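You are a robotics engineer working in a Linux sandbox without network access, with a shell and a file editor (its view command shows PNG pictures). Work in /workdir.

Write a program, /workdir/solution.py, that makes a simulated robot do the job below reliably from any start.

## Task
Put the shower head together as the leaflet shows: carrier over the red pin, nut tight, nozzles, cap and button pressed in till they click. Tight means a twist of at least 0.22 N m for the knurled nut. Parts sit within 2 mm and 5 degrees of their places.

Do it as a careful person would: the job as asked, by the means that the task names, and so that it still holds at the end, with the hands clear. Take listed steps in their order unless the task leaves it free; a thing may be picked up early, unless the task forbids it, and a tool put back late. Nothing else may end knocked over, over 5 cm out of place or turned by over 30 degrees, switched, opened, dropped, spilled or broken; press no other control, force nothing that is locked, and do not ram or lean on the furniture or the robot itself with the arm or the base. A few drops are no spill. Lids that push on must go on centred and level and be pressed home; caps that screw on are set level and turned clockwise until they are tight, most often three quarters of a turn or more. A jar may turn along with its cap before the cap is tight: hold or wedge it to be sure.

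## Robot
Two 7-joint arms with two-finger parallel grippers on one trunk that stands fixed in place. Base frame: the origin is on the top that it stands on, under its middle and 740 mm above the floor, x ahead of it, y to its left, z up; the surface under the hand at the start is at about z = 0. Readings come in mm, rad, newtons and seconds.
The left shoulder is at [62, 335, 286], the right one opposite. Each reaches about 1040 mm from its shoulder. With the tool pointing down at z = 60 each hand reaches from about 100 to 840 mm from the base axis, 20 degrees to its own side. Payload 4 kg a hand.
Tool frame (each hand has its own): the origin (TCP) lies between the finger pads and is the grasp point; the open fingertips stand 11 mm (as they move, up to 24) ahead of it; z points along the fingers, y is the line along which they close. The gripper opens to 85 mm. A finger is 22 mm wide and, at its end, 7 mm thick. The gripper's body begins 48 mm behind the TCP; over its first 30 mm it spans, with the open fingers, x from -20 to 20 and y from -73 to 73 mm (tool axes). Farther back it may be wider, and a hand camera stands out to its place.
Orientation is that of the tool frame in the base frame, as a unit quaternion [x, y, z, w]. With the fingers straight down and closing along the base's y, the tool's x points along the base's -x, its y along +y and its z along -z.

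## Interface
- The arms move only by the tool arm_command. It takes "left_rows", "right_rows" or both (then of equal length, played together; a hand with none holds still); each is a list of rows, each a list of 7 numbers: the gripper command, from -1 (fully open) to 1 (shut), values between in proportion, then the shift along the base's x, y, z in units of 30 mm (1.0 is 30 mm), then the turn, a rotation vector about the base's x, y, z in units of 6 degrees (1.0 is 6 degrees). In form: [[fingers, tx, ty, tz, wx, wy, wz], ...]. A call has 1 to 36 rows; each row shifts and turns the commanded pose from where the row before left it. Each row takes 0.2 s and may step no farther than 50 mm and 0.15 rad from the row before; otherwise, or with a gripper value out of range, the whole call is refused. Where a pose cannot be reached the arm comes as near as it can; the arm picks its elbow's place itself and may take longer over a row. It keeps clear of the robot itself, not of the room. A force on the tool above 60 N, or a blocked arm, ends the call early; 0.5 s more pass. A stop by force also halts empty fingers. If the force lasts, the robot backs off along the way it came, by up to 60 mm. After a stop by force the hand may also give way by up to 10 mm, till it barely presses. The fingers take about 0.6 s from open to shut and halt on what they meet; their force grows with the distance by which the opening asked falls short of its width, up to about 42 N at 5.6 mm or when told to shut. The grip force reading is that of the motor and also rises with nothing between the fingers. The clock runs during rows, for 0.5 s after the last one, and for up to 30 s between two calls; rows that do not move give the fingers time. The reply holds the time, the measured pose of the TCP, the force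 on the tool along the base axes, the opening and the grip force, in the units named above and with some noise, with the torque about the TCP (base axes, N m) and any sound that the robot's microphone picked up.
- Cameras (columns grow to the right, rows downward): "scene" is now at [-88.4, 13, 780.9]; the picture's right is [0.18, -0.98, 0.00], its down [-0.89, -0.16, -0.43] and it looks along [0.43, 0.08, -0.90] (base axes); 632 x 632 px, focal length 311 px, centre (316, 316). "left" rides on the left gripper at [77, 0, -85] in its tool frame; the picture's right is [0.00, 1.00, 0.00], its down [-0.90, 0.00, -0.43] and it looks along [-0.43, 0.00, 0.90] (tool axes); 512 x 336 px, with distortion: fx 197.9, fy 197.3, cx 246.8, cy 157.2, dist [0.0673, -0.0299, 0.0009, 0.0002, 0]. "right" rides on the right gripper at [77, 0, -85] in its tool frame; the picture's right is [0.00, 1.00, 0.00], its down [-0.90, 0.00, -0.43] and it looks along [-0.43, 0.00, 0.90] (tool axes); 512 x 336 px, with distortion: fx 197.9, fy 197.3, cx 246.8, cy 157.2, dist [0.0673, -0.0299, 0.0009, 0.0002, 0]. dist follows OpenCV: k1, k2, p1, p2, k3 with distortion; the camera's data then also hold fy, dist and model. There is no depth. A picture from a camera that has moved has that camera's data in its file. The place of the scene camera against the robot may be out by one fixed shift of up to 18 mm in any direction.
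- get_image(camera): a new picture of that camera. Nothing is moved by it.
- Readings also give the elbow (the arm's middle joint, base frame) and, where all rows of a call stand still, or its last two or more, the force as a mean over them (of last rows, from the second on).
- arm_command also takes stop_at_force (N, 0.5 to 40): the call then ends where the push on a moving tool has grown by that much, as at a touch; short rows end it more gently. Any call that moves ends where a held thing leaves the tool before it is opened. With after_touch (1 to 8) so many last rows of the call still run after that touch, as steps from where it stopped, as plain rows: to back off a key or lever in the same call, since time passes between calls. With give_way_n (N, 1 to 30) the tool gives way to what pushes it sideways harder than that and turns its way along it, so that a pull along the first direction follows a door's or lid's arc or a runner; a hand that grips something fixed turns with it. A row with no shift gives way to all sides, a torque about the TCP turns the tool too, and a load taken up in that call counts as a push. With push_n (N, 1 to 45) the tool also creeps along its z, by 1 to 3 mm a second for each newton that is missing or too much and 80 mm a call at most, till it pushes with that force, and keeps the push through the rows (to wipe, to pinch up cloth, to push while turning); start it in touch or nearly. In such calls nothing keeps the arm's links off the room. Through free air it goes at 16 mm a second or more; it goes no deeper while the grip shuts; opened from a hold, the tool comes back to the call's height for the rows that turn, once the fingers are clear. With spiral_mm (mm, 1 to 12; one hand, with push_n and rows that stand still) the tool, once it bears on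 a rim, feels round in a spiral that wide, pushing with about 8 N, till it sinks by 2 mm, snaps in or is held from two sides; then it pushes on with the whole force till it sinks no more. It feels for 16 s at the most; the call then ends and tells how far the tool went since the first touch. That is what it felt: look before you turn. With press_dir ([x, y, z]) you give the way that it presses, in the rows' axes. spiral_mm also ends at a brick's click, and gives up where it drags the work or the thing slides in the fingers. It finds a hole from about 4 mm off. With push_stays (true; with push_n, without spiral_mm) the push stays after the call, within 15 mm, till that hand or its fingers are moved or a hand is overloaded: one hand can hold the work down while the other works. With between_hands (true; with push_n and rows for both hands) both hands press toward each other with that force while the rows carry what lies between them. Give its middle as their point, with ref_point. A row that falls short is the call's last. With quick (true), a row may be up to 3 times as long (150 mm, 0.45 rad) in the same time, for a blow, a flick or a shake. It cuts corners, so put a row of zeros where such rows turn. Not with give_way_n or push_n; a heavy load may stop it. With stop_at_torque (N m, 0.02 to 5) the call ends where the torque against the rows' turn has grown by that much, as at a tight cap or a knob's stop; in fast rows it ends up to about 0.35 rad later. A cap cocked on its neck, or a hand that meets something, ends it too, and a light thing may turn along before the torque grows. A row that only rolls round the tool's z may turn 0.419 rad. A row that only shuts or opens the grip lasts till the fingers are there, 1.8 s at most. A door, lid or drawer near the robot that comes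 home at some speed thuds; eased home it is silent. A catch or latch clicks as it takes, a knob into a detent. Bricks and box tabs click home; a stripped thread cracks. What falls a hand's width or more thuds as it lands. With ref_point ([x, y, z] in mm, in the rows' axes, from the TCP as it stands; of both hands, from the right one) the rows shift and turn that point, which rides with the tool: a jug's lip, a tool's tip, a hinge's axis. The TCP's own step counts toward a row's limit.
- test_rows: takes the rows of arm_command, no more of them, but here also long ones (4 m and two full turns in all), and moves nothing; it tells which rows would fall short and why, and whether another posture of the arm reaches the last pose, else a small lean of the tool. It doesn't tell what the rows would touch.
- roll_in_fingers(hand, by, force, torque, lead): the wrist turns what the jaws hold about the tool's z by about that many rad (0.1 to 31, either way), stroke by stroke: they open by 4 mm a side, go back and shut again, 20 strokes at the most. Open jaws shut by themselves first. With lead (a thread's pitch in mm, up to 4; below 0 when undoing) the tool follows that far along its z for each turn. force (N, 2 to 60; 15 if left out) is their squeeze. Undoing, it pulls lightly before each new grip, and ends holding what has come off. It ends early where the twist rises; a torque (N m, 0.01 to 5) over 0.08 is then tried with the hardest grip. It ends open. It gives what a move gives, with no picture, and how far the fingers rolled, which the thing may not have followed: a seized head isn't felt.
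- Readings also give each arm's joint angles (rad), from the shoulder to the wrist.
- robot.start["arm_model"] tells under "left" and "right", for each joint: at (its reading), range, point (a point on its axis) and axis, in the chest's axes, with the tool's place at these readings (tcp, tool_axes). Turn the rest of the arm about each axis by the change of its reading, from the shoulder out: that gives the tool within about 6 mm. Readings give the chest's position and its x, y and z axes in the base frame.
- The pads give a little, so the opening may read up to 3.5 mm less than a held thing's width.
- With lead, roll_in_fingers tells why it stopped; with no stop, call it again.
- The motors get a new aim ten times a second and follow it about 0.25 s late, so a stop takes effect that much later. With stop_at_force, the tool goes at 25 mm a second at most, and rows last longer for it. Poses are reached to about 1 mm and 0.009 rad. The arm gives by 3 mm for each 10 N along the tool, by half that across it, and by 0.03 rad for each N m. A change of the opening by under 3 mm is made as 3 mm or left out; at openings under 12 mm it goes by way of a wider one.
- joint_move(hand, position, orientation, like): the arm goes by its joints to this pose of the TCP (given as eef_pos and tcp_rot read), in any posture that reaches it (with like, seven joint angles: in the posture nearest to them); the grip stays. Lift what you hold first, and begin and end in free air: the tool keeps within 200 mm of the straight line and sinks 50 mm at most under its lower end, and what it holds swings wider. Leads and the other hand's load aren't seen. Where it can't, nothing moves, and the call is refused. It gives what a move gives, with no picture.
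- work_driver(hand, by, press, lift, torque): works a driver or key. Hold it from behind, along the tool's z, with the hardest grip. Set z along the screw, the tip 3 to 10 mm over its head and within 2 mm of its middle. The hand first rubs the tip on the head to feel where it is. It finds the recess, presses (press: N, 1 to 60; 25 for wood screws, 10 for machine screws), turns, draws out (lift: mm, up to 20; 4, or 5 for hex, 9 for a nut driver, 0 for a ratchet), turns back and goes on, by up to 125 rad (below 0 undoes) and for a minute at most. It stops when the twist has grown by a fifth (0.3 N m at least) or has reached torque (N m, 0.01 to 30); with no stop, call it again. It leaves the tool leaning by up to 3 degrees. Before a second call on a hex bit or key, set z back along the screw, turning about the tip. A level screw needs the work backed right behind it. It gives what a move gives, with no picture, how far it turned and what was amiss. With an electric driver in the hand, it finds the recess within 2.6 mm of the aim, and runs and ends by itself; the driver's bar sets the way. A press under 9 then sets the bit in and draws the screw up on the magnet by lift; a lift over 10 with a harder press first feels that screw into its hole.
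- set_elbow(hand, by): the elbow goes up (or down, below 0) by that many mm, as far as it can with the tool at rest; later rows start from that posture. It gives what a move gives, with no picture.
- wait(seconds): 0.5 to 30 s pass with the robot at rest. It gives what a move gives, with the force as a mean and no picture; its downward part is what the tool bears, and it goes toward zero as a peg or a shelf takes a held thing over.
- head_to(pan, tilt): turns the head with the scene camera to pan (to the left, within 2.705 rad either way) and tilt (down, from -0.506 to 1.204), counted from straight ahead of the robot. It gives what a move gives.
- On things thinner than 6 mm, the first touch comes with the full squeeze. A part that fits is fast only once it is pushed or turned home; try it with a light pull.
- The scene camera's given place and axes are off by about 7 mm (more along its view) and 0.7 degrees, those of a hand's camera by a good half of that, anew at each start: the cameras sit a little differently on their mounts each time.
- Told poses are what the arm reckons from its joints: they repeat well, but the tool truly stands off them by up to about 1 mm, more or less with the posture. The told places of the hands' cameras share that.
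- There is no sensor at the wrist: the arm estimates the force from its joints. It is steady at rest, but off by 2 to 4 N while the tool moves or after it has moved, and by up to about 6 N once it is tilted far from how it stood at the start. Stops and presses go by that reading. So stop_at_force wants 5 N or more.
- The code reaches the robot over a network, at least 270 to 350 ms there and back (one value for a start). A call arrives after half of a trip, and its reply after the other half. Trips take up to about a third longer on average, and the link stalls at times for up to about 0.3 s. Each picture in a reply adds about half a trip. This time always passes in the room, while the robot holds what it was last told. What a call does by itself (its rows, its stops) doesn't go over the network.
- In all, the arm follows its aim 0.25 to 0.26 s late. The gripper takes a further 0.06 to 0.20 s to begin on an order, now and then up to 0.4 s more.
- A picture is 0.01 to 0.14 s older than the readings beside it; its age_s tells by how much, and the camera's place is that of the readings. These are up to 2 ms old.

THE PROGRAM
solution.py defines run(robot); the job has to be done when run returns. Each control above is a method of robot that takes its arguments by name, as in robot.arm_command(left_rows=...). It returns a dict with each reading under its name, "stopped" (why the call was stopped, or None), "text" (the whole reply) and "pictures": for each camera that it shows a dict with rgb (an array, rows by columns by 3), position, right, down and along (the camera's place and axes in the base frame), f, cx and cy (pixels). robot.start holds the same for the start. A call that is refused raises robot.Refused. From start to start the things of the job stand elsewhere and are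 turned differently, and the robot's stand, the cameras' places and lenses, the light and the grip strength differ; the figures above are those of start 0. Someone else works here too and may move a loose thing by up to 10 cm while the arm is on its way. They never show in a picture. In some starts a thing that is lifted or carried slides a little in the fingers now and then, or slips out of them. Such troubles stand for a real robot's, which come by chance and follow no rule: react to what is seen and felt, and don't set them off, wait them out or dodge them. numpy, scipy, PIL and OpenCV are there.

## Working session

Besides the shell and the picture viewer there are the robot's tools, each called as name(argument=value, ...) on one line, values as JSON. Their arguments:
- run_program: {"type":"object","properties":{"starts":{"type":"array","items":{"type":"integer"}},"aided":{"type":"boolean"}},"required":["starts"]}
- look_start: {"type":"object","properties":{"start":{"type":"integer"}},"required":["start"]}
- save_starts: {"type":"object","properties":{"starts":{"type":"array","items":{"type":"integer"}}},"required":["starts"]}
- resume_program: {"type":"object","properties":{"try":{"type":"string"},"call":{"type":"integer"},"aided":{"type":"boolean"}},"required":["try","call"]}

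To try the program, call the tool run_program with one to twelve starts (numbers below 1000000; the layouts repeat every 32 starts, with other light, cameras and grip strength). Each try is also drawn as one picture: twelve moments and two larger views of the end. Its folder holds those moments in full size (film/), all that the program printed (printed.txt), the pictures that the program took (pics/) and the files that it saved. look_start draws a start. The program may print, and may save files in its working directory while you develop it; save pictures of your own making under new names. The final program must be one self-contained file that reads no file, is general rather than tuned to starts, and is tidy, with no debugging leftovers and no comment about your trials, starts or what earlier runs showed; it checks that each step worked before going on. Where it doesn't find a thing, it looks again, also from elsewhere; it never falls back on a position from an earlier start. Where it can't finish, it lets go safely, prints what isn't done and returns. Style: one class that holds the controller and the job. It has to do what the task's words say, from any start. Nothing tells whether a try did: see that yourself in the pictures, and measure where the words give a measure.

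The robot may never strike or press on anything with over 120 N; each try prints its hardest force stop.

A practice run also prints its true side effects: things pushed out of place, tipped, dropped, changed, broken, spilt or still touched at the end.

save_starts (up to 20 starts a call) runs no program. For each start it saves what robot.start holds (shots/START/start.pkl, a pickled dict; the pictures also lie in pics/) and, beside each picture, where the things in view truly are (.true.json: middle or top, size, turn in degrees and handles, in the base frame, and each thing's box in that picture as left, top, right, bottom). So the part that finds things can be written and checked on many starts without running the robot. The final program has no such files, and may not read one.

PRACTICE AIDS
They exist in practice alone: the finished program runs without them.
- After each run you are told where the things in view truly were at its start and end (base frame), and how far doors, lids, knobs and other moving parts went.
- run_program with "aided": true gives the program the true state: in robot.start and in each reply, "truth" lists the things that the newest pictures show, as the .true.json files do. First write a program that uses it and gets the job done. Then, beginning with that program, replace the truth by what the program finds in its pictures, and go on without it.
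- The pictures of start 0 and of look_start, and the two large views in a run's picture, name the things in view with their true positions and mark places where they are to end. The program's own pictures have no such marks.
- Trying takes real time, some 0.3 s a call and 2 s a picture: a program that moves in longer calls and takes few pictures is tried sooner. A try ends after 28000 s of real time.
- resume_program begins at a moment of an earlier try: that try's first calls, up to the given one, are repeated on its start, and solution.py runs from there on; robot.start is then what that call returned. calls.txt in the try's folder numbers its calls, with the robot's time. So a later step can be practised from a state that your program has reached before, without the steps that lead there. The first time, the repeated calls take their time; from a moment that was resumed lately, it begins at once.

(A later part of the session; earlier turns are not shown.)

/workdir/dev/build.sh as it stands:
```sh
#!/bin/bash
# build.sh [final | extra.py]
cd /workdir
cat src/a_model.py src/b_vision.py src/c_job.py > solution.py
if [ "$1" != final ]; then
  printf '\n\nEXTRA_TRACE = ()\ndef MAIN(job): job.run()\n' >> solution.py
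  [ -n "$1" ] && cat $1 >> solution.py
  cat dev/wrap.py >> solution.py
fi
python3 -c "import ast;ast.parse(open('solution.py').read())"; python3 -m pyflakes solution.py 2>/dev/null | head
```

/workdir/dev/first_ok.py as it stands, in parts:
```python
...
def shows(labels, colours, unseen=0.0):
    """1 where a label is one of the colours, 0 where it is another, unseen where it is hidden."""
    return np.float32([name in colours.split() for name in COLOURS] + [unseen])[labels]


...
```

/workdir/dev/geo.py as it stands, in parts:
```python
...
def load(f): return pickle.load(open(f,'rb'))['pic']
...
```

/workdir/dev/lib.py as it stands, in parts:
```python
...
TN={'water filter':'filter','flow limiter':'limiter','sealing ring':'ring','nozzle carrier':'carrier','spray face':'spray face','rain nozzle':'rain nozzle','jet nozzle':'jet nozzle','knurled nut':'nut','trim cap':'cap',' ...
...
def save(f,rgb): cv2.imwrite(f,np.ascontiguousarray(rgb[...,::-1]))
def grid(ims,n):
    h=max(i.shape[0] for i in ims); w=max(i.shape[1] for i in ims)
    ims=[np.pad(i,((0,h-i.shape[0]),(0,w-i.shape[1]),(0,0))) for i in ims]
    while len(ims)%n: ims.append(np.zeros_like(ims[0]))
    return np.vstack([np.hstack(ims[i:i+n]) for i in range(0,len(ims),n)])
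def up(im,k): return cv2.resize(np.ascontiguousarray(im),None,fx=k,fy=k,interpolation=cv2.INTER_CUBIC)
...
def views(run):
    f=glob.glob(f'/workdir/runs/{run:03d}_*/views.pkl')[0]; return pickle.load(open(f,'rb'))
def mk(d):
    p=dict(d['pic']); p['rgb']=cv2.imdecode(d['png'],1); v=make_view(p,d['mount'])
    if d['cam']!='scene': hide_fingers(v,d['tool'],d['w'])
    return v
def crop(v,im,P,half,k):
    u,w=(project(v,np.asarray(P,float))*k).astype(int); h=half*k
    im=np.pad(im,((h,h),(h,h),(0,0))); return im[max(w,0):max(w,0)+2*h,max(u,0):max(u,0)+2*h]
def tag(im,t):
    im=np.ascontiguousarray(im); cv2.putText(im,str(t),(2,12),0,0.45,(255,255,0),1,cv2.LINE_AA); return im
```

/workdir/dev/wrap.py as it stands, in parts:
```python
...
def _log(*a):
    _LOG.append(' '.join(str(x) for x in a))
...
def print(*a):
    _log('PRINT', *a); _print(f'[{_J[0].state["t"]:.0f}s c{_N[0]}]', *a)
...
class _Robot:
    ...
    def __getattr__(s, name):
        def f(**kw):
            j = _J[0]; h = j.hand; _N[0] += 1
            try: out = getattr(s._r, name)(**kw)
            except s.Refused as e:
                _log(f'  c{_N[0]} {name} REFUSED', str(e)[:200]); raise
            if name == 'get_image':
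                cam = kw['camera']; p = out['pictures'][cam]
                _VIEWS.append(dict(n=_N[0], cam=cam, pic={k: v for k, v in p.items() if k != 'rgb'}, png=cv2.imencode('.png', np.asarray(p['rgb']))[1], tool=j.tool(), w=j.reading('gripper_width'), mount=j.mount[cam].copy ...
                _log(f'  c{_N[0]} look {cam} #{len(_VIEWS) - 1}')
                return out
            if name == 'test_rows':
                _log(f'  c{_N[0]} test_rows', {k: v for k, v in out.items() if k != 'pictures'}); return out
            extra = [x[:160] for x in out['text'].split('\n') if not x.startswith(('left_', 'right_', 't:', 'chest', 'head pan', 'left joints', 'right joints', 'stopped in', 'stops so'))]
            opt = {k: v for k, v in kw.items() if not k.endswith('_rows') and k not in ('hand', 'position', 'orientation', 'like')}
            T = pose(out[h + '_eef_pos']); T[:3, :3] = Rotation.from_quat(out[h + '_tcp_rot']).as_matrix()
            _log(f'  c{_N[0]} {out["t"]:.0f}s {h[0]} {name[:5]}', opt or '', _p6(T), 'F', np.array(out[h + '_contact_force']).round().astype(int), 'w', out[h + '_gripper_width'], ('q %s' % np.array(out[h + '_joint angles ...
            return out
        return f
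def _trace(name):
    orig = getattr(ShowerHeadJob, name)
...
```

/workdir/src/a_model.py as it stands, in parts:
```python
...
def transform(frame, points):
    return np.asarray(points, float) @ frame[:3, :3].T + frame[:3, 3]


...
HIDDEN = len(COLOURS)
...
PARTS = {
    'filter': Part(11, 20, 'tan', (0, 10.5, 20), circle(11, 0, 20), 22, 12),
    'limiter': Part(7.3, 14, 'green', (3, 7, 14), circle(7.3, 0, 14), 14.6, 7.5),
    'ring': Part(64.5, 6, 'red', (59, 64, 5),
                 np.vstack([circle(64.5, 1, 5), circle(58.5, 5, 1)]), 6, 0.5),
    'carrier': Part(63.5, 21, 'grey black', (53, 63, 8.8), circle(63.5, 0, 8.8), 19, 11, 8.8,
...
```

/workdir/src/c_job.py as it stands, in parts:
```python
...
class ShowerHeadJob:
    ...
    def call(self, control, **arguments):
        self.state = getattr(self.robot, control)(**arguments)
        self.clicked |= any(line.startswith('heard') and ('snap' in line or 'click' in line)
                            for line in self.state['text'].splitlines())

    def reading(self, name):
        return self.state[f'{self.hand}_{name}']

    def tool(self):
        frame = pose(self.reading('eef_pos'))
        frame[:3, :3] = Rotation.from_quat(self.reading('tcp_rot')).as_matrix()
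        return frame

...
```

run_program(starts=[2,1,3,12], aided=true)

```text
start 2: the program ran to its end; ended at 759 s after 391 calls; force stops 0; side effects: none; picture: runs/016_start2/film.png
truly, at the start (base frame, mm): water filter middle [503.0, 64.0, 10.0], turned -94.0 degrees; sealing ring middle [454.0, 209.0, 15.0], turned -95.0 degrees; nozzle carrier middle [228.0, 324.0, 11.0], turned 157.0 degrees; spray face middle [458.0, 376.0, 14.0], turned -5.0 degrees; rain nozzle middle [248.0, -154.0, 9.0], turned 30.0 degrees; jet nozzle middle [431.0, 84.0, 9.0], turned -95.0 degrees; rain nozzle middle [194.0, 21.0, 9.0], turned -44.0 degrees; jet nozzle middle [530.0, -267.0, 9.0], turned 97.0 degrees; rain nozzle middle [208.0, -355.0, 9.0], turned -17.0 degrees; jet nozzle middle [159.0, -311.0, 9.0], turned 140.0 degrees; knurled nut middle [262.0, -420.0, 6.0], turned -94.0 degrees; trim cap middle [394.0, -182.0, 7.0], turned -78.0 degrees; mode button middle [249.0, -249.0, 8.0], turned 148.0 degrees; ring rest middle [454.0, 209.0, 6.0], turned -95.0 degrees; leaflet middle [663.0, 68.0, 133.0], turned -87.0 degrees
truly, at the end (base frame, mm): spray face middle [315.0, 0.0, 54.0], turned -91.0 degrees; rain nozzle middle [281.0, 20.0, 58.0], turned -16.0 degrees; jet nozzle middle [316.0, 40.0, 58.0], turned -98.0 degrees; rain nozzle middle [350.0, 20.0, 58.0], turned 44.0 degrees; jet nozzle middle [281.0, -20.0, 58.0], turned -142.0 degrees; rain nozzle middle [316.0, -40.0, 58.0], turned 88.0 degrees; jet nozzle middle [350.0, -20.0, 58.0], turned -18.0 degrees; knurled nut middle [315.0, 0.0, 74.0], turned -28.0 degrees; trim cap middle [315.0, 0.0, 81.0], turned 57.0 degrees; mode button middle [433.0, 0.0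, 40.0], turned 163.0 degrees
[753s c388] The shower head is put together.
sim 759s calls 391 pics 92 cpu 20s

start 1: the program ran to its end; ended at 727 s after 384 calls; force stops 0; side effects: none; picture: runs/016_start1/film.png
truly, at the start (base frame, mm): water filter middle [673.0, -169.0, 10.0], turned 170.0 degrees; flow limiter middle [659.0, 194.0, 7.0], turned -99.0 degrees; sealing ring middle [782.0, -100.0, 15.0], turned -175.0 degrees; nozzle carrier middle [767.0, 160.0, 11.0], turned -108.0 degrees; spray face middle [966.0, -90.0, 14.0], turned 75.0 degrees; rain nozzle middle [346.0, -55.0, 9.0], turned -72.0 degrees; jet nozzle middle [421.0, 50.0, 9.0], turned -123.0 degrees; rain nozzle middle [462.0, 52.0, 9.0], turned 6.0 degrees; jet nozzle middle [165.0, -71.0, 9.0], turned -136.0 degrees; rain nozzle middle [558.0, 153.0, 9.0], turned -33.0 degrees; jet nozzle middle [438.0, -134.0, 9.0], turned -135.0 degrees; knurled nut middle [470.0, -14.0, 6.0], turned -12.0 degrees; trim cap middle [492.0, -94.0, 7.0], turned -131.0 degrees; mode button middle [653.0, -129.0, 8.0], turned -93.0 degrees; leaflet middle [583.0, -323.0, 133.0], turned 176.0 degrees
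truly, at the end (base frame, mm): sealing ring middle [600.0, 35.0, 43.0], turned 126.0 degrees; nozzle carrier middle [600.0, 35.0, 57.0], turned -179.0 degrees; spray face middle [600.0, 36.0, 54.0], turned 60.0 degrees; rain nozzle middle [560.0, 35.0, 58.0], turned -131.0 degrees; jet nozzle middle [580.0, 70.0, 58.0], turned -2.0 degrees; rain nozzle middle [621.0, 1.0, 58.0], turned 66.0 degrees; jet nozzle middle [581.0, 0.0, 58.0], turned 164.0 degrees; rain nozzle middle [620.0, 70.0, 58.0], turned -2.0 degrees; jet nozzle middle [640.0, 36.0, 58.0], turned -134.0 degrees; knurled nut middle [600.0, 35.0, 74.0], turned -15.0 degrees; trim cap middle [600.0, 35.0, 81.0], turned -101.0 degrees; mode button middle [600.0, -83.0, 40.0], turned -63.0 degrees
solution.py:981: RuntimeWarning: Mean of empty slice.
  share = shows(labels[labels != HIDDEN], part.colour).mean()
  ret = ret.dtype.type(ret / rcount)
[721s c381] The shower head is put together.
sim 727s calls 384 pics 91 cpu 19s

start 3: the program ran to its end; ended at 680 s after 361 calls; force stops 0; side effects: none; picture: runs/016_start3/film.png
truly, at the start (base frame, mm): water filter middle [328.0, -161.0, 10.0], turned 84.0 degrees; flow limiter middle [447.0, -321.0, 7.0], turned 1.0 degrees; sealing ring middle [465.0, 202.0, 15.0], turned -83.0 degrees; nozzle carrier middle [251.0, 252.0, 11.0], turned -154.0 degrees; spray face middle [523.0, 397.0, 14.0], turned 132.0 degrees; rain nozzle middle [155.0, -167.0, 9.0], turned 141.0 degrees; jet nozzle middle [213.0, -53.0, 9.0], turned -132.0 degrees; rain nozzle middle [397.0, -70.0, 9.0], turned 84.0 degrees; jet nozzle middle [197.0, 95.0, 9.0], turned -158.0 degrees; rain nozzle middle [421.0, -208.0, 9.0], turned -43.0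 degrees; jet nozzle middle [179.0, 0.0, 9.0], turned 76.0 degrees; knurled nut middle [344.0, -72.0, 6.0], turned -176.0 degrees; trim cap middle [464.0, -89.0, 7.0], turned -100.0 degrees; mode button middle [299.0, -383.0, 8.0], turned -41.0 degrees; ring rest middle [465.0, 202.0, 6.0], turned -83.0 degrees; leaflet middle [681.0, -40.0, 133.0], turned -97.0 degrees
truly, at the end (base frame, mm): spray face middle [315.0, 50.0, 54.0], turned 30.0 degrees; rain nozzle middle [316.0, 10.0, 58.0], turned -143.0 degrees; jet nozzle middle [281.0, 30.0, 58.0], turned -87.0 degrees; rain nozzle middle [350.0, 70.0, 58.0], turned -125.0 degrees; jet nozzle middle [315.0, 90.0, 58.0], turned -157.0 degrees; rain nozzle middle [281.0, 70.0, 58.0], turned -103.0 degrees; jet nozzle middle [350.0, 30.0, 58.0], turned 17.0 degrees; knurled nut middle [315.0, 50.0, 74.0], turned -142.0 degrees; trim cap middle [315.0, 50.0, 82.0], turned -101.0 degrees; mode button middle [433.0, 50.0, 40.0], turned 9.0 degrees
[674s c358] The shower head is put together.
sim 680s calls 361 pics 88 cpu 19s

start 12: the program ran to its end; ended at 873 s after 465 calls; force stops 0; side effects: none; picture: runs/016_start12/film.png
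truly, at the start (base frame, mm): water filter middle [598.0, 105.0, 10.0], turned 145.0 degrees; flow limiter middle [591.0, 160.0, 7.0], turned 147.0 degrees; sealing ring middle [334.0, 78.0, 15.0], turned -4.0 degrees; nozzle carrier middle [445.0, -216.0, 11.0], turned 114.0 degrees; spray face middle [193.0, -142.0, 14.0], turned 159.0 degrees; rain nozzle middle [664.0, -51.0, 9.0], turned 91.0 degrees; jet nozzle middle [443.0, 79.0, 9.0], turned -65.0 degrees; rain nozzle middle [640.0, 61.0, 9.0], turned -73.0 degrees; jet nozzle middle [819.0, 84.0, 9.0], turned -130.0 degrees; rain nozzle middle [711.0, 40.0, 9.0], turned 24.0 degrees; jet nozzle middle [797.0, 39.0, 9.0], turned 51.0 degrees; knurled nut middle [630.0, -139.0, 6.0], turned -121.0 degrees; trim cap middle [896.0, 85.0, 7.0], turned -6.0 degrees; mode button middle [676.0, 135.0, 8.0], turned 83.0 degrees; leaflet middle [529.0, 305.0, 133.0], turned -4.0 degrees; ring rest middle [334.0, 78.0, 6.0], turned -4.0 degrees
truly, at the end (base frame, mm): 
[684s c360] cap: the fingers did not get the cap
[804s c428] cap: the cap did not go into its place
[854s c454] cap: the cap did not go into its place
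[869s c464] Stopped: the cap could not be fitted. Not done: cap, button
sim 872s calls 465 pics 109 cpu 27s
```

```bash
cd /workdir; wc -l src/*; cat > dev/summ.py <<'E'
import sys,re,glob,numpy as np
for d in sys.argv[1:]:
  for f in sorted(glob.glob(f'/workdir/runs/{d}*/log.txt')):
    print('==',f.split('/')[-2]); out=''; ctx=''
    for l in open(f):
        w=l.split()
        if l.startswith('do_step'):
            print(out); out=w[1][:4]+':'
        if not l.startswith(' '): 
            ctx=w[0]
            if ctx in('put_down','press','recover','look_down_on'): out+=' '+ctx.upper()
            if ctx=='PRINT': out+=' <'+l[6:-1]+'>'
        elif w[0]=='fit':
            n=[float(x) for x in re.findall(r'-?\d+\.\d*',l)]
            if ctx=='check_hold': out+=' h%.1f'%max(n[:-1],key=abs)+('' if n[-1]>.6 else '?')
            elif n[-1]<.6 or ctx=='calibrate': out+=f' {ctx[:5]}q{n[-1]}'
        elif w[0]=='height_over': out+=' z%.1f'%float(w[1]) if not out.endswith(' z%.1f'%float(w[1])) else ''
        else:
            if 'spiral_mm' in l: out+=' SPIRAL'
            if 'heard' in l: out+=' '+re.search(r"heard: ([^']*)",l).group(1)
            if 'REFUSED' in l: out+=' REFUSED'
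            if 'out of reach' in l: out+=' SHORT'
            if 'left the tool' in l: out+=' LEFT'
            if 'roll_' in l: out+=' roll'+re.search(r'rolled: ([-\d.]*)',l).group(1)[:4]+('T' if 'twist' in l else '')
    print(out)
E
python3 dev/summ.py 016; cat runs/016*/log.txt | grep -v STOP| grep -o "err \[.*" | tr -d 'er[]' | python3 -c "
import sys,numpy as np
a=np.loadtxt(sys.stdin); print(len(a),np.percentile(a,[2,16,50,84,98],axis=0).T)"
```

```text
  228 src/a_model.py
  243 src/b_vision.py
  550 src/c_job.py
 1021 total
== 016_start1
 calibq0.97 calibq0.98
filt: h-0.8? h-0.3 h-0.1 z-0.0
limi: h-1.4 h-0.5 h-2.1 z-0.0
ring: h0.6 h0.7 h-1.1 checkq0.55
carr: h-0.9 h-1.0 PUT_DOWN h-0.7 h1.6 h1.3 z1.5 SPIRAL z0.9
rain: h-0.3 h0.1 h-0.6 z1.6 snap
rain: h-0.4? h-0.4 h-0.2 z1.5 snap
rain: h-0.4? h0.2? h-0.4 z1.3 snap
jet: h0.3 h-0.5 h0.2 z1.3 snap
jet: pickq0.59 h1.9 h-0.5? h-0.5? z1.3 snap
jet: pickq0.59 h0.8? h0.9? h0.6 z1.6 snap
spra: h-0.3 h0.7 PUT_DOWN h-0.4 h1.1 h0.5 z-0.1
nut: h-1.0 h-0.3 h0.2 roll15.5 roll3.66T
cap: h-0.7 h-0.8 h-0.8 z1.6 PRESS snap
butt: h0.3 h-0.1 h-0.4 z1.4 PRESS snap <The shower head is put together.>
== 016_start12
 calibq0.97 calibq0.98
filt: h-0.2 h0.3 h0.6 z0.2
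limi: h-1.6 h0.2 h-0.8? z-0.4
ring: h-0.6 h0.7 h-0.5
carr: h-0.5 h0.7 h-0.8 z0.2
rain: h-1.3? h-1.0? h-1.4? z1.2 snap
rain: h-0.8? h-0.0 h-1.3? z1.2 snap
rain: h-0.8? h-0.7 PUT_DOWN h-1.0? h-0.2? h-1.1? z1.2 snap
jet: h-0.8 h-0.7? h-0.4 z1.2 snap
jet: h-1.4 h-1.3 PUT_DOWN pickq0.55 h-0.4? h-0.6? h-1.1 z1.1 snap
jet: h-0.9 h-1.5 PUT_DOWN pickq0.59 h0.6? h0.8? h0.4 z0.9 snap
spra: h0.4 h0.8 h0.8 z0.2
nut: h-0.8 h-0.4 h-0.7 roll15.8 roll2.49T
cap: <cap: the fingers did not get the cap> RECOVER h-1.2 h-0.3 PUT_DOWN thud LEFT h1.3 h1.6 PUT_DOWN h-0.3 h2.6 h0.0? z9.9 SPIRAL z9.4 <cap: the cap did not go into its place> RECOVER PUT_DOWN h-0.1? h0.1 h-0.1 z6.0 SPIRAL z5.9 <cap: the cap did not go into its place> RECOVER PUT_DOWN <Stopped: the cap could not be fitted. Not done: cap, button>
== 016_start2
 calibq0.97 calibq0.95
filt: h0.1 h-0.2 h1.4? z-0.0
limi: h-0.7 h-1.8? h0.6 z-0.0
ring: h0.6 h1.2 h1.0
carr: h-0.7 h0.7 h-1.1 z0.1
rain: h-0.3? h0.3 h-0.4 z1.3 snap
rain: h0.2? h-0.5? h-0.9 z1.1 snap
rain: h-0.8? h-0.6? h-0.9 z1.2 snap
jet: h1.3? h1.7? h-1.3? z1.3 snap
jet: h2.3? h-0.2? h-0.1? z1.2 snap
jet: h-0.2? h0.2? PUT_DOWN pickq0.5 h1.3? h1.7? h-0.0? z3.2 snap
spra: h0.2 h0.7 h0.3 z0.2
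nut: h-0.2 h0.2? PUT_DOWN h-0.4? h-0.5? h0.9 roll16.4 roll2.49T
cap: h-0.9 h-0.5? h0.6 z4.4 SPIRAL z0.9 PRESS snap
butt: h0.4 h0.8 h0.2? z1.2 PRESS snap <The shower head is put together.>
== 016_start3
 calibq0.98 calibq0.98
filt: h0.2 h-0.1 h-0.9 z-0.2
limi: h0.6 h1.5 h0.1 z-0.1
ring: h1.2 h0.7 h1.4
carr: h0.4 h0.7 h-0.6 z0.3
rain: h-0.6? h0.8? h-0.8 z1.3 snap
rain: h-1.0? h-0.5? h-1.3 z1.5 snap
rain: h-0.5? h1.2? h-0.6 z1.1 snap
jet: h0.6 h0.6? h0.8 z1.2 snap
jet: h0.2 h0.9 h-0.3 z1.0 snap
jet: pickq0.55 h0.9? h1.0? h0.7 z1.2 snap
spra: h0.2 h-0.8 h1.4 z0.0
nut: h-0.5 h0.6 h-0.2 roll16.4 roll2.49T
cap: h-0.6 h-0.7 h-0.7 z1.4 PRESS snap
butt: pickq0.58 h-0.2 h0.6 PUT_DOWN h-0.0 h-0.4 h-0.1 z1.3 PRESS snap <The shower head is put together.>
758 [[ -0.8    -0.4     0.      0.3     0.7  ]
 [ -0.7    -0.3     0.      0.3     0.7  ]
 [-16.286  -0.6    -0.1     0.4     1.7  ]]
```

```bash
cd /workdir; L=runs/016_start12/log.txt; sed -n '/^do_step cap/,$p' $L | sed 's/stopped in row//;s/ err.*//' | cut -c1-200 | tr -s ' ' | head -62; cat > dev/v_run.py <<'E'
exec(open('/workdir/dev/lib.py').read())
# usage: v_run.py rundir name idx...
V=pickle.load(open(f'/workdir/runs/{sys.argv[1]}/views.pkl','rb')); name=sys.argv[2]; ims=[]
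half=int(os.environ.get('H',45)); k=int(os.environ.get('K',2))
for i in map(int,sys.argv[3:]):
    d=V[i]; v=mk(d); im=up((v.rgb*255).round().astype(np.uint8),k)
    T=[t for t in (d['truth'] or []) if TN.get(t['name'])==name]
    P=transform(d['tool'],(0,0,20))
    if T:
        t=min(T,key=lambda t:norm(t['centre']-P)); P=t['centre']; print(i,d['stack'][-4:-2],t['centre'],t['size'],'tilt',t['tilt'],'in tool',transform(inv(d['tool']),P))
    ims.append(tag(crop(v,im,P,half,k) if half else im,i))
save('v/a.png',grid(ims,int(os.environ.get('N',6))))
E
python3 dev/v_run.py 016_start12 cap 85 86 87 88 89 90 91 92 93 94 95 96 97 98 99 100 101 102
```

```text
do_step cap
pick cap
park
 c353 672s r joint [ 499.7 -330.1 600.4 -0.1 39.6] F [ 1 -1 1] w 52.1 q [ 0.1 -0.1 0.1 1.2 0. 1.3 -0. ] 
 c354 673s l arm_c [499.9 330.1 599.7 -0.1 40. ] F [0 0 0] w 41.4 
 c355 677s l joint [847.2 99. 134.4 -15.1 30. ] F [-1 0 0] w 41.4 q [ 0.3 1.1 -0. 0.8 0. 0.7 -0. ] 
 c356 look left #86
 seen cap(895,86) known 2
 fit [ 1.59 -1.52 0. 0. 0. 0. ] q0.67
 c357 679s l arm_c [846. 98.2 134.9 -15.2 30.2] F [0 0 0] w 41.4 
 c358 681s l arm_c [890.8 85.6 52. -15.1 30. ] F [-1 0 0] w 41.4 
 c359 682s l arm_c {'stop_at_force': 14} [891. 85.6 28.7 -15.1 30. ] F [-1 1 0] w 41.4 
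 c360 684s l arm_c [890.9 85.6 29.3 -15.3 30.2] F [-1 1 0] w 0.0 
PRINT cap: the fingers did not get the cap
recover
 c361 685s l arm_c [890.8 85.6 53.7 -15.3 30. ] F [-2 0 -1] w 0.0 
 c362 687s l arm_c [846.2 97.6 135.1 -15.2 30.2] F [0 0 0] w 0.0 
pick cap
 c363 688s l arm_c [846.2 97.7 134.8 -15.2 30.2] F [0 0 0] w 43.7 
 c364 689s l joint [846.2 97.7 134.8 -15.2 30.2] F [0 0 0] w 43.7 q [ 0.3 1. -0. 0.8 0. 0.7 -0. ] 
 c365 look left #87
 seen cap(955,123) known 2
 fit [-0.22 -0.22 0. 0. 0. 0. ] q0.85
 c366 692s l joint [886.4 141.6 134.7 -14.9 37.9] F [-2 0 0] w 43.7 q [ 0.2 1.1 -0. 0.9 -0.1 0.5 0.1] 
 c367 look left #88
 seen cap(953,123) known 2
 fit [ 1.49 -0.06 0. 0. 0. 0. ] q0.85
 c368 694s l arm_c [886.4 141.2 135.1 -14.9 37.9] F [-1 0 0] w 43.7 
 c369 695s l arm_c [947.3 124.5 50.9 -15. 37.8] F [-2 0 0] w 43.7 
 c370 697s l arm_c {'stop_at_force': 14} [947.7 124.6 28.5 -15. 37.9] F [-1 0 0] w 43.7 
 c371 699s l arm_c [947.6 124.7 28.4 -15. 37.9] F [-1 0 0] w 29.6 
check_hold
 c372 look left #89
 fit [-1.21 0. 0. 0. 0. 0. ] q0.86
 c373 701s l arm_c [947.9 124.7 53.9 -15. 37.9] F [-1 0 0] w 29.6 
 c374 703s l arm_c [886.1 141.4 134.8 -14.9 38. ] F [-1 1 -1] w 29.6 
check_hold
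 c375 look left #90
 fit [-0.33 0. 0. 0. 0. 0. ] q0.76
put_down
 c376 look scene #91
 c377 707s l joint [866.3 128.4 135.4 -15.6 38. ] F [-1 -2 -1] w 0.0 q [ 0.2 1. -0. 1. -0.1 0.5 0.1] STOP stopped (left hand): the held thing left the tool; the commanded pose is now the ['h
 c378 710s l joint [585.8 83.7 135. -24.7 38. ] F [-1 1 -2] w 0.0 q [ 0.4 0.6 -0. 2. -0. -0.1 0. ] 
 c379 712s l arm_c [643.2 56.7 52.5 -24.7 37.9] F [-2 0 0] w 0.0 
 c380 713s l arm_c [643.6 56.6 36.2 -24.7 37.9] F [-1 0 1] w 0.0 
 c381 714s l arm_c {'stop_at_force': 10} [644. 56.6 27.3 -24.8 38. ] F [-1 1 1] w 0.0 
 c382 716s l arm_c [644. 56.6 27.8 -24.8 38. ] F [-2 1 0] w 43.7 
 c383 717s l arm_c [643.3 56.8 52.8 -24.8 38. ] F [-2 0 0] w 43.7 
 c384 718s l arm_c [585. 84.2 135.2 -24.8 38.2] F [-1 0 -2] w 43.7 
pick cap
 c385 723s l joint [598.8 84. 134.7 -29.8 0.1] F [ 0 0 -1] w 43.7 q [ 0.4 0.8 0. 1.2 -0. 1.1 0.1] 
 c386 look left #92
 seen butt(676,135) known 1
park
 c387 727s l joint [499.8 330. 600.4 0. 39.9] F [-1 0 -1] w 43.7 q [ 0.1 -0.1 0.1 1.2 0. 1.3 -0. ] 
 c388 look scene #93
 seen butt(678,134) cap(837,125) known 2
 c389 733s l joint [813.8 131.4 134.8 -15.1 15. ] F [0 0 1] w 43.7 q [ 0.2 1.2 -0. 0.5 0. 1.2 0. ] 
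 c390 look left #94
 seen butt(675,135) cap(844,124) known 2
 fit [-0.07 -1.94 0. 0. 0. 0. ] q0.67
 c391 735s l arm_c [808.6 132.1 134.7 -15.1 21.9] F [0 0 0] w 43.7 
85 ['f', 'check_seat'] [896.0, 85.0, 7.0] [30.0, 30.0, 14.0] tilt 0 in tool [-187.8  -369.62  125.36]
86 ['f', 'pick'] [896.0, 85.0, 7.0] [30.0, 30.0, 14.0] tilt 0 in tool [-19.78   1.09 135.7 ]
87 ['f', 'pick'] [954.0, 123.0, 7.0] [30.0, 30.0, 14.0] tilt 0 in tool [ 20.04 -52.18 159.59]
88 ['f', 'pick'] [954.0, 123.0, 7.0] [30.0, 30.0, 14.0] tilt 0 in tool [-23.17   0.04 143.83]
89 ['f', 'check_hold'] [954.0, 123.0, 7.0] [30.0, 30.0, 14.0] tilt 1 in tool [-7.93 -0.09 20.95]
90 ['f', 'check_hold'] [893.0, 140.0, 114.0] [30.0, 30.0, 14.0] tilt 1 in tool [-7.27 -0.45 20.72]
91 ['f', 'put_down'] [893.0, 140.0, 113.0] [30.0, 30.0, 14.0] tilt 1 in tool [-7.89 -0.46 21.5 ]
92 ['f', 'pick'] [842.0, 125.0, 7.0] [30.0, 30.0, 14.0] tilt 180 in tool [ 190.61 -156.68  127.5 ]
93 ['pick', 'find'] [842.0, 125.0, 7.0] [30.0, 30.0, 14.0] tilt 180 in tool [-117.85  205.    674.78]
94 ['f', 'pick'] [842.0, 125.0, 7.0] [30.0, 30.0, 14.0] tilt 180 in tool [ -5.16  -1.93 130.91]
95 ['f', 'pick'] [842.0, 125.0, 7.0] [30.0, 30.0, 14.0] tilt 180 in tool [-15.34  -3.71 132.36]
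96 ['f', 'check_hold'] [842.0, 125.0, 7.0] [30.0, 30.0, 14.0] tilt 180 in tool [-6.86 -0.49 21.5 ]
97 ['f', 'check_hold'] [810.0, 125.0, 113.0] [30.0, 30.0, 14.0] tilt 180 in tool [-6.   -0.95 21.1 ]
98 ['f', 'put_down'] [810.0, 125.0, 112.0] [30.0, 30.0, 14.0] tilt 180 in tool [-6.38 -0.95 22.02]
99 ['f', 'pick'] [677.0, 55.0, 7.0] [30.0, 30.0, 14.0] tilt 180 in tool [ 55.4    0.39 128.11]
100 ['f', 'check_hold'] [677.0, 55.0, 7.0] [30.0, 30.0, 14.0] tilt 179 in tool [-3.02 -0.84 21.7 ]
101 ['f', 'check_hold'] [678.0, 55.0, 110.0] [30.0, 30.0, 14.0] tilt 173 in tool [-2.03 -1.46 24.5 ]
102 ['f', 'check_hold'] [498.0, -31.0, 93.0] [30.0, 30.0, 14.0] tilt 173 in tool [-2.51 -1.56 24.4 ]
```

```bash
cd /workdir; python3 - <<'E'
s=open('src/c_job.py').read()
s=s.replace("""                            for line in self.state['text'].splitlines())
""","""                            for line in self.state['text'].splitlines())
        if self.held and 'left the tool' in (self.state['stopped'] or ''):
            self.held, self.aim[self.hand] = None, self.tool()
            raise RuntimeError('it slipped out of the fingers')
""").replace("        share = shows(labels[labels != HIDDEN], part.colour).mean()\n","")
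open('src/c_job.py','w').write(s)
s=open('dev/wrap.py').read()
s=s.replace("""                _log(f'  c{_N[0]} look {cam} #{len(_VIEWS) - 1}')
""","""                _log(f'  c{_N[0]} look {cam} #{len(_VIEWS) - 1}')
                _TN = {'water filter':'filter','flow limiter':'limiter','sealing ring':'ring','nozzle carrier':'carrier','knurled nut':'nut','trim cap':'cap','mode button':'button'}
                tr = out.get('truth') or []
                if j.held and cam != 'scene':
                    c = transform(j.tool() @ j.hold, (0, 0, PARTS[j.held].height / 2))
                    m = [t for t in tr if _TN.get(t['name'], t['name']) == j.held and norm(t['centre'] - c) < 30]
                    if m:
                        m = min(m, key=lambda t: norm(t['centre'] - c)); _log('    true', *((m['centre'] - c) @ j.tool()[:3, :3]).round(1), m['tilt'])
                odd = [f"{t['name']}{t['centre']}/{t['tilt']}" for t in tr if t.get('tilt', 0) > 20]
                if odd: _log('    odd', *odd)
""")
open('dev/wrap.py','w').write(s)
s=open('dev/summ.py').read()
s=s.replace("        elif w[0]=='height_over'","""        elif w[0]=='true':
            n=[float(x) for x in w[1:]]
            if max(map(abs,n[:3]))>1.9 or n[3]>2: out+=' TRUE'+str(n).replace(' ','')
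        elif w[0]=='odd':
            if l.strip() not in out: out+=' '+l.strip()
        elif w[0]=='height_over'""").replace("if ctx=='check_hold': out+=' h%.1f'%max(n[:-1],key=abs)+('' if n[-1]>.6 else '?')","if ctx=='check_hold': out+=(' h%.1f'%max(n[:-1],key=abs)+('' if n[-1]>.6 else '?')) if abs(max(n[:-1],key=abs))>1.5 else ''")
s=s.replace("print(out); out=w[1][:4]+':'","out+=' |'+w[1][:4]").replace("elif n[-1]<.6 or ctx=='calibrate'","elif n[-1]<.45")
open('dev/summ.py','w').write(s)
E
dev/build.sh
```

```text
(no output)
```

run_program(starts=[4,5,6,7,8,9], aided=true)

```text
start 4: the program ran to its end; ended at 759 s after 369 calls; force stops 0; side effects: none; picture: runs/017_start4/film.png
truly, at the start (base frame, mm): water filter middle [522.0, -91.0, 10.0], turned 58.0 degrees; flow limiter middle [119.0, -193.0, 7.0], turned 103.0 degrees; sealing ring middle [442.0, 219.0, 15.0], turned -101.0 degrees; nozzle carrier middle [209.0, 179.0, 11.0], turned 49.0 degrees; spray face middle [304.0, 415.0, 14.0], turned -168.0 degrees; rain nozzle middle [279.0, -200.0, 9.0], turned -48.0 degrees; jet nozzle middle [143.0, -139.0, 9.0], turned -164.0 degrees; rain nozzle middle [234.0, -302.0, 9.0], turned -2.0 degrees; jet nozzle middle [194.0, -90.0, 9.0], turned -96.0 degrees; rain nozzle middle [254.0, -115.0, 9.0], turned -84.0 degrees; jet nozzle middle [322.0, -265.0, 9.0], turned -161.0 degrees; knurled nut middle [285.0, -335.0, 6.0], turned 11.0 degrees; trim cap middle [442.0, 57.0, 7.0], turned 51.0 degrees; mode button middle [512.0, -140.0, 8.0], turned -170.0 degrees; ring rest middle [442.0, 219.0, 6.0], turned -101.0 degrees; leaflet middle [660.0, -30.0, 133.0], turned -92.0 degrees
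truly, at the end (base frame, mm): spray face middle [315.0, 1.0, 54.0], turned -89.0 degrees; rain nozzle middle [281.0, 21.0, 58.0], turned -92.0 degrees; jet nozzle middle [350.0, -19.0, 58.0], turned 138.0 degrees; rain nozzle middle [316.0, -39.0, 58.0], turned 74.0 degrees; jet nozzle middle [315.0, 41.0, 58.0], turned -97.0 degrees; rain nozzle middle [350.0, 21.0, 58.0], turned -39.0 degrees; jet nozzle middle [281.0, -19.0, 58.0], turned 139.0 degrees; knurled nut middle [315.0, 0.0, 74.0], turned -18.0 degrees; trim cap middle [315.0, 0.0, 81.0], turned 74.0 degrees; mode button middle [433.0, 0.0, 40.0], turned -62.0 degrees
[671s c312] cap: the fingers did not get the cap
[753s c366] The shower head is put together.
sim 759s calls 369 pics 93 cpu 22s

start 5: the program ran to its end; ended at 990 s after 448 calls; force stops 2, the hardest at 60 N; side effects: none; picture: runs/017_start5/film.png
truly, at the start (base frame, mm): water filter middle [433.0, 70.0, 10.0], turned 160.0 degrees; flow limiter middle [546.0, -76.0, 7.0], turned -93.0 degrees; sealing ring middle [763.0, -105.0, 15.0], turned 180.0 degrees; nozzle carrier middle [773.0, 70.0, 11.0], turned -147.0 degrees; spray face middle [986.0, -47.0, 14.0], turned 117.0 degrees; rain nozzle middle [218.0, 78.0, 9.0], turned 111.0 degrees; jet nozzle middle [420.0, 178.0, 9.0], turned 69.0 degrees; rain nozzle middle [334.0, 132.0, 9.0], turned 100.0 degrees; jet nozzle middle [645.0, 184.0, 9.0], turned 90.0 degrees; rain nozzle middle [304.0, -54.0, 9.0], turned -119.0 degrees; jet nozzle middle [451.0, 10.0, 9.0], turned -134.0 degrees; knurled nut middle [455.0, -111.0, 6.0], turned 152.0 degrees; trim cap middle [301.0, -178.0, 7.0], turned -49.0 degrees; mode button middle [350.0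, -73.0, 8.0], turned -40.0 degrees; leaflet middle [615.0, -306.0, 133.0], turned -176.0 degrees
truly, at the end (base frame, mm): sealing ring middle [600.0, 36.0, 43.0], turned 151.0 degrees; nozzle carrier middle [600.0, 34.0, 57.0], turned -180.0 degrees; spray face middle [558.0, 132.0, 46.0], turned -130.0 degrees; rain nozzle middle [560.0, 34.0, 58.0], turned 51.0 degrees; jet nozzle middle [580.0, -1.0, 58.0], turned 9.0 degrees; rain nozzle middle [620.0, 69.0, 58.0], turned 41.0 degrees; jet nozzle middle [580.0, 69.0, 58.0], turned -149.0 degrees; rain nozzle middle [620.0, 0.0, 58.0], turned -44.0 degrees; jet nozzle middle [640.0, 34.0, 58.0], turned -132.0 degrees; knurled nut middle [455.0, -111.0, 6.0], turned 152.0 degrees; trim cap middle [301.0, -178.0, 7.0], turned -49.0 degrees; mode button middle [350.0, -73.0, 8.0], turned -40.0 degrees
[487s c280] spray face: it slipped out of the fingers
[646s c340] spray face: the hand did not get to the spray face
[759s c377] spray face: the hand did not get to the spray face
[873s c413] spray face: the hand did not get to the spray face
[987s c447] spray face: the hand did not get to the spray face
[987s c447] Stopped: the spray face could not be fitted. Not done: spray face, nut, cap, button
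sim 990s calls 448 pics 135 cpu 41s

start 6: the program ran to its end; ended at 713 s after 362 calls; force stops 0; side effects: none; picture: runs/017_start6/film.png
truly, at the start (base frame, mm): water filter middle [473.0, 22.0, 10.0], turned 66.0 degrees; flow limiter middle [463.0, -192.0, 7.0], turned -31.0 degrees; sealing ring middle [434.0, 300.0, 15.0], turned -94.0 degrees; nozzle carrier middle [263.0, 307.0, 11.0], turned -96.0 degrees; spray face middle [365.0, 489.0, 14.0], turned -71.0 degrees; rain nozzle middle [87.0, 59.0, 9.0], turned -171.0 degrees; jet nozzle middle [171.0, 48.0, 9.0], turned 116.0 degrees; rain nozzle middle [245.0, -164.0, 9.0], turned 170.0 degrees; jet nozzle middle [380.0, -173.0, 9.0], turned -154.0 degrees; rain nozzle middle [166.0, -226.0, 9.0], turned 0.0 degrees; jet nozzle middle [377.0, -274.0, 9.0], turned 7.0 degrees; knurled nut middle [316.0, -117.0, 6.0], turned -137.0 degrees; trim cap middle [415.0, -76.0, 7.0], turned 41.0 degrees; mode button middle [438.0, 146.0, 8.0], turned -12.0 degrees; leaflet middle [658.0, 226.0, 133.0], turned -93.0 degrees; ring rest middle [434.0, 300.0, 6.0], turned -94.0 degrees
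truly, at the end (base frame, mm): spray face middle [314.0, 101.0, 54.0], turned -90.0 degrees; rain nozzle middle [349.0, 120.0, 58.0], turned -48.0 degrees; jet nozzle middle [314.0, 140.0, 58.0], turned -169.0 degrees; rain nozzle middle [280.0, 120.0, 58.0], turned 125.0 degrees; jet nozzle middle [280.0, 80.0, 58.0], turned 147.0 degrees; rain nozzle middle [314.0, 60.0, 58.0], turned 75.0 degrees; jet nozzle middle [349.0, 80.0, 58.0], turned -53.0 degrees; knurled nut middle [315.0, 100.0, 74.0], turned 147.0 degrees; trim cap middle [315.0, 100.0, 81.0], turned 41.0 degrees; mode button middle [433.0, 100.0, 40.0], turned 48.0 degrees
[706s c359] The shower head is put together.
sim 712s calls 362 pics 88 cpu 20s

start 7: the program ran to its end; ended at 933 s after 446 calls; force stops 2, the hardest at 60 N; side effects: none; picture: runs/017_start7/film.png
truly, at the start (base frame, mm): water filter middle [529.0, -88.0, 10.0], turned 100.0 degrees; flow limiter middle [446.0, 74.0, 7.0], turned 151.0 degrees; sealing ring middle [462.0, 171.0, 15.0], turned -90.0 degrees; nozzle carrier middle [140.0, 143.0, 11.0], turned 35.0 degrees; spray face middle [380.0, 346.0, 14.0], turned 23.0 degrees; rain nozzle middle [327.0, -312.0, 9.0], turned 177.0 degrees; jet nozzle middle [212.0, 26.0, 9.0], turned -123.0 degrees; rain nozzle middle [328.0, -153.0, 9.0], turned 166.0 degrees; jet nozzle middle [435.0, -62.0, 9.0], turned 5.0 degrees; rain nozzle middle [268.0, -146.0, 9.0], turned 94.0 degrees; jet nozzle middle [238.0, -395.0, 9.0], turned -167.0 degrees; knurled nut middle [89.0, -221.0, 6.0], turned -82.0 degrees; trim cap middle [472.0, -138.0, 7.0], turned 15.0 degrees; mode button middle [387.0, -391.0, 8.0], turned 43.0 degrees;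 ring rest middle [462.0, 171.0, 6.0], turned -90.0 degrees; leaflet middle [693.0, -58.0, 133.0], turned -90.0 degrees
truly, at the end (base frame, mm): nozzle carrier middle [316.0, -1.0, 57.0], turned -90.0 degrees; spray face middle [316.0, -1.0, 54.0], turned 30.0 degrees; rain nozzle middle [315.0, -41.0, 59.0], turned 94.0 degrees; jet nozzle middle [316.0, 39.0, 58.0], turned -123.0 degrees; rain nozzle middle [281.0, 20.0, 58.0], turned 106.0 degrees; jet nozzle middle [281.0, -20.0, 58.0], turned 36.0 degrees; rain nozzle middle [350.0, 19.0, 58.0], turned -101.0 degrees; jet nozzle middle [350.0, -21.0, 58.0], turned -89.0 degrees; knurled nut middle [326.0, -20.0, 74.0], turned 77.0 degrees; trim cap middle [303.0, 21.0, 72.0], turned 11.0 degrees; mode button middle [433.0, 0.0, 40.0], turned 103.0 degrees
[531s c316] nut: it slipped out of the fingers
[549s c325] nut: the fingers did not get the nut
[812s c368] cap: the cap did not go into its place
[889s c417] button: it slipped out of the fingers
[929s c445] The shower head is put together.
sim 933s calls 446 pics 106 cpu 26s

start 8: the program ran to its end; ended at 688 s after 379 calls; force stops 0; side effects: none; picture: runs/017_start8/film.png
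truly, at the start (base frame, mm): water filter middle [494.0, -128.0, 10.0], turned -79.0 degrees; flow limiter middle [286.0, -29.0, 7.0], turned 43.0 degrees; sealing ring middle [776.0, -69.0, 15.0], turned -172.0 degrees; nozzle carrier middle [783.0, 114.0, 11.0], turned -152.0 degrees; spray face middle [1004.0, -14.0, 14.0], turned -93.0 degrees; rain nozzle middle [329.0, -4.0, 9.0], turned -91.0 degrees; jet nozzle middle [620.0, 155.0, 9.0], turned 114.0 degrees; rain nozzle middle [206.0, -45.0, 9.0], turned 163.0 degrees; jet nozzle middle [325.0, 142.0, 9.0], turned 40.0 degrees; rain nozzle middle [429.0, -22.0, 9.0], turned -56.0 degrees; jet nozzle middle [441.0, -108.0, 9.0], turned -2.0 degrees; knurled nut middle [483.0, 149.0, 6.0], turned 63.0 degrees; trim cap middle [409.0, 36.0, 7.0], turned -19.0 degrees; mode button middle [323.0, 199.0, 8.0], turned 33.0 degrees; leaflet middle [672.0, -284.0, 133.0], turned -175.0 degrees
truly, at the end (base frame, mm): sealing ring middle [600.0, 35.0, 43.0], turned 127.0 degrees; nozzle carrier middle [600.0, 35.0, 57.0], turned 180.0 degrees; spray face middle [600.0, 35.0, 54.0], turned -59.0 degrees; rain nozzle middle [620.0, 70.0, 58.0], turned -152.0 degrees; jet nozzle middle [640.0, 35.0, 58.0], turned 114.0 degrees; rain nozzle middle [560.0, 35.0, 58.0], turned 102.0 degrees; jet nozzle middle [580.0, 1.0, 58.0], turned -20.0 degrees; rain nozzle middle [620.0, 0.0, 58.0], turned 3.0 degrees; jet nozzle middle [580.0, 70.0, 58.0], turned 118.0 degrees; knurled nut middle [600.0, 35.0, 74.0], turned 39.0 degrees; trim cap middle [600.0, 35.0, 81.0], turned -19.0 degrees; mode button middle [600.0, -83.0, 40.0], turned 35.0 degrees
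[682s c376] The shower head is put together.
sim 688s calls 379 pics 91 cpu 21s

start 9: the program ran to its end; ended at 731 s after 388 calls; force stops 0; side effects: none; picture: runs/017_start9/film.png
truly, at the start (base frame, mm): water filter middle [222.0, -73.0, 10.0], turned -173.0 degrees; flow limiter middle [427.0, -167.0, 7.0], turned 159.0 degrees; sealing ring middle [451.0, 234.0, 15.0], turned -100.0 degrees; nozzle carrier middle [252.0, 415.0, 11.0], turned -177.0 degrees; spray face middle [477.0, 414.0, 14.0], turned 165.0 degrees; rain nozzle middle [172.0, -345.0, 9.0], turned 89.0 degrees; jet nozzle middle [256.0, 225.0, 9.0], turned -163.0 degrees; rain nozzle middle [260.0, -198.0, 9.0], turned -143.0 degrees; jet nozzle middle [510.0, -2.0, 9.0], turned -105.0 degrees; rain nozzle middle [147.0, 165.0, 9.0], turned -140.0 degrees; jet nozzle middle [353.0, -180.0, 9.0], turned 152.0 degrees; knurled nut middle [169.0, -97.0, 6.0], turned 32.0 degrees; trim cap middle [337.0, -351.0, 7.0], turned -110.0 degrees; mode button middle [133.0, -193.0, 8.0], turned -86.0 degrees; ring rest middle [451.0, 234.0, 6.0], turned -100.0 degrees; leaflet middle [679.0, 27.0, 133.0], turned -82.0 degrees
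truly, at the end (base frame, mm): spray face middle [315.0, 49.0, 54.0], turned 149.0 degrees; rain nozzle middle [315.0, 9.0, 58.0], turned 74.0 degrees; jet nozzle middle [280.0, 29.0, 58.0], turned -118.0 degrees; rain nozzle middle [280.0, 69.0, 58.0], turned 171.0 degrees; jet nozzle middle [349.0, 29.0, 58.0], turned -135.0 degrees; rain nozzle middle [349.0, 69.0, 58.0], turned -96.0 degrees; jet nozzle middle [315.0, 89.0, 58.0], turned 152.0 degrees; knurled nut middle [315.0, 50.0, 74.0], turned -22.0 degrees; trim cap middle [315.0, 50.0, 81.0], turned -49.0 degrees; mode button middle [433.0, 50.0, 40.0], turned -57.0 degrees
[725s c385] The shower head is put together.
sim 730s calls 388 pics 91 cpu 21s
```

```bash
cd /workdir; python3 dev/summ.py 017
```

```text
== 017_start4
 |filt z0.1 |limi z-0.2 |ring |carr h1.6 z0.3 |rain z1.2 snap |rain z1.0 snap |rain z1.1 snap |jet z1.3 snap |jet z1.2 snap |jet z1.3 snap |spra z0.2 |nut roll16.2 roll2.98T |cap <cap: the fingers did not get the cap> RECOVER z1.5 PRESS snap |butt z1.5 PRESS snap <The shower head is put together.>
== 017_start5
 |filt z-0.0 |limi z-0.2 |ring |carr PUT_DOWN z-0.1 |rain z1.0 snap |rain z1.3 snap |rain z1.1 snap |jet z1.3 snap |jet z1.5 snap |jet z1.3 snap |spra PUT_DOWN LEFT <spray face: it slipped out of the fingers> RECOVER odd spray face[575.0, 139.0, 46.0]/29 LOOK_DOWN_ON LOOK_DOWN_ON LOOK_DOWN_ON parkq0.19 parkq0.13 parkq0.18 parkq0.17 odd spray face[575.0, 140.0, 46.0]/29 parkq0.24 parkq0.15 LOOK_DOWN_ON look_q0.21 look_q0.16 LOOK_DOWN_ON look_q0.21 look_q0.2 parkq0.18 parkq0.14 LOOK_DOWN_ON <spray face: the hand did not get to the spray face> RECOVER pickq0.18 pickq0.13 pickq0.18 pickq0.17 LEFT odd spray face[572.0, 140.0, 46.0]/29 pickq0.18 pickq0.15 LEFT odd spray face[567.0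, 137.0, 46.0]/29 parkq0.24 parkq0.17 parkq0.25 parkq0.16 parkq0.22 parkq0.14 <spray face: the hand did not get to the spray face> RECOVER pickq0.25 pickq0.18 pickq0.18 pickq0.14 LEFT odd spray face[566.0, 137.0, 46.0]/29 pickq0.23 pickq0.18 LEFT odd spray face[561.0, 133.0, 46.0]/29 parkq0.23 parkq0.17 parkq0.28 parkq0.17 parkq0.26 parkq0.16 <spray face: the hand did not get to the spray face> RECOVER pickq0.24 pickq0.17 pickq0.19 pickq0.2 LEFT odd spray face[558.0, 132.0, 46.0]/29 pickq0.24 pickq0.15 parkq0.25 parkq0.17 parkq0.24 parkq0.16 parkq0.2 parkq0.16 parkq0.26 parkq0.18 <spray face: the hand did not get to the spray face> RECOVER <Stopped: the spray face could not be fitted. Not done: spray face, nut, cap, button>
== 017_start6
 |filt z-0.3 |limi z-0.2 |ring |carr z-0.2 |rain PUT_DOWN z1.5 snap |rain z1.3 snap |rain z1.5 snap |jet TRUE[2.1,-0.1,0.2,0.0] z1.1 snap |jet z1.4 snap |jet z1.0 snap |spra z0.2 |nut roll16.4 roll2.47T |cap z1.5 PRESS snap |butt z1.4 PRESS snap <The shower head is put together.>
== 017_start7
 |filt z0.1 |limi z0.0 |ring |carr z0.1 |rain z1.2 snap |rain z1.3 snap |rain z0.9 snap |jet z1.3 snap |jet z1.2 snap |jet PUT_DOWN h1.6? h-2.0? z1.0 snap |spra z0.2 |nut PUT_DOWN thud LEFT <nut: it slipped out of the fingers> RECOVER odd knurled nut[222.0, -213.0, 6.0]/180 <nut: the fingers did not get the nut> RECOVER odd knurled nut[282.0, -140.0, 6.0]/180 TRUE[0.3,0.2,-0.2,180.0] TRUE[0.4,-0.4,0.7,180.0] odd knurled nut[282.0, -140.0, 114.0]/180 TRUE[-0.7,-0.1,-0.6,180.0] odd knurled nut[314.0, 1.0, 88.0]/180 roll16.4 roll12.5 roll12.5 odd knurled nut[314.0, 1.0, 74.0]/180 |cap odd knurled nut[322.0, -14.0, 73.0]/152 pop z10.5 SPIRAL z5.1 <cap: the cap did not go into its place> RECOVER PUT_DOWN odd knurled nut[327.0, -20.0, 74.0]/178 z5.4 SPIRAL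 z-0.8 PRESS odd knurled nut[326.0, -20.0, 74.0]/178 trim cap[303.0, 21.0, 72.0]/44 |butt thud LEFT <button: it slipped out of the fingers> RECOVER odd knurled nut[326.0, -20.0, 74.0]/178 trim cap[303.0, 21.0, 72.0]/44 mode button[467.0, -238.0, 10.0]/66 TRUE[0.2,-0.3,-4.3,71.0] odd knurled nut[326.0, -20.0, 74.0]/178 trim cap[303.0, 21.0, 72.0]/44 mode button[467.0, -238.0, 12.0]/71 h-1.8? TRUE[1.1,-0.9,-3.7,71.0] odd knurled nut[326.0, -20.0, 74.0]/178 trim cap[303.0, 21.0, 72.0]/44 mode button[467.0, -238.0, 117.0]/71 TRUE[1.2,0.4,-4.2,71.0] odd knurled nut[326.0, -20.0, 74.0]/178 trim cap[303.0, 21.0, 72.0]/44 mode button[435.0, 1.0, 59.0]/71 h-1.6? z2.6 PRESS snap <The shower head is put together.>
== 017_start8
 |filt z0.1 |limi z-0.1 |ring |carr PUT_DOWN z0.0 |rain z1.4 snap |rain z1.3 snap |rain z1.3 snap |jet z1.1 snap |jet z1.3 snap |jet z0.8 snap |spra h1.5 PUT_DOWN TRUE[2.4,-0.2,0.2,0.0] TRUE[2.3,0.3,0.0,0.0] z-0.1 |nut roll15.5 roll3.35T |cap TRUE[2.0,0.2,0.2,0.0] z1.2 PRESS snap |butt z1.8 PRESS snap <The shower head is put together.>
== 017_start9
 |filt z0.0 |limi z0.0 |ring h1.8 h-2.1 |carr PUT_DOWN REFUSED z-0.1 |rain z1.0 snap |rain z0.9 snap |rain PUT_DOWN z1.1 snap |jet z1.0 snap |jet z5.8 SPIRAL snap z0.1 |jet z0.9 snap |spra z-0.0 |nut roll16.4 roll2.49T |cap z1.2 PRESS snap |butt z1.4 PRESS snap <The shower head is put together.>
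```

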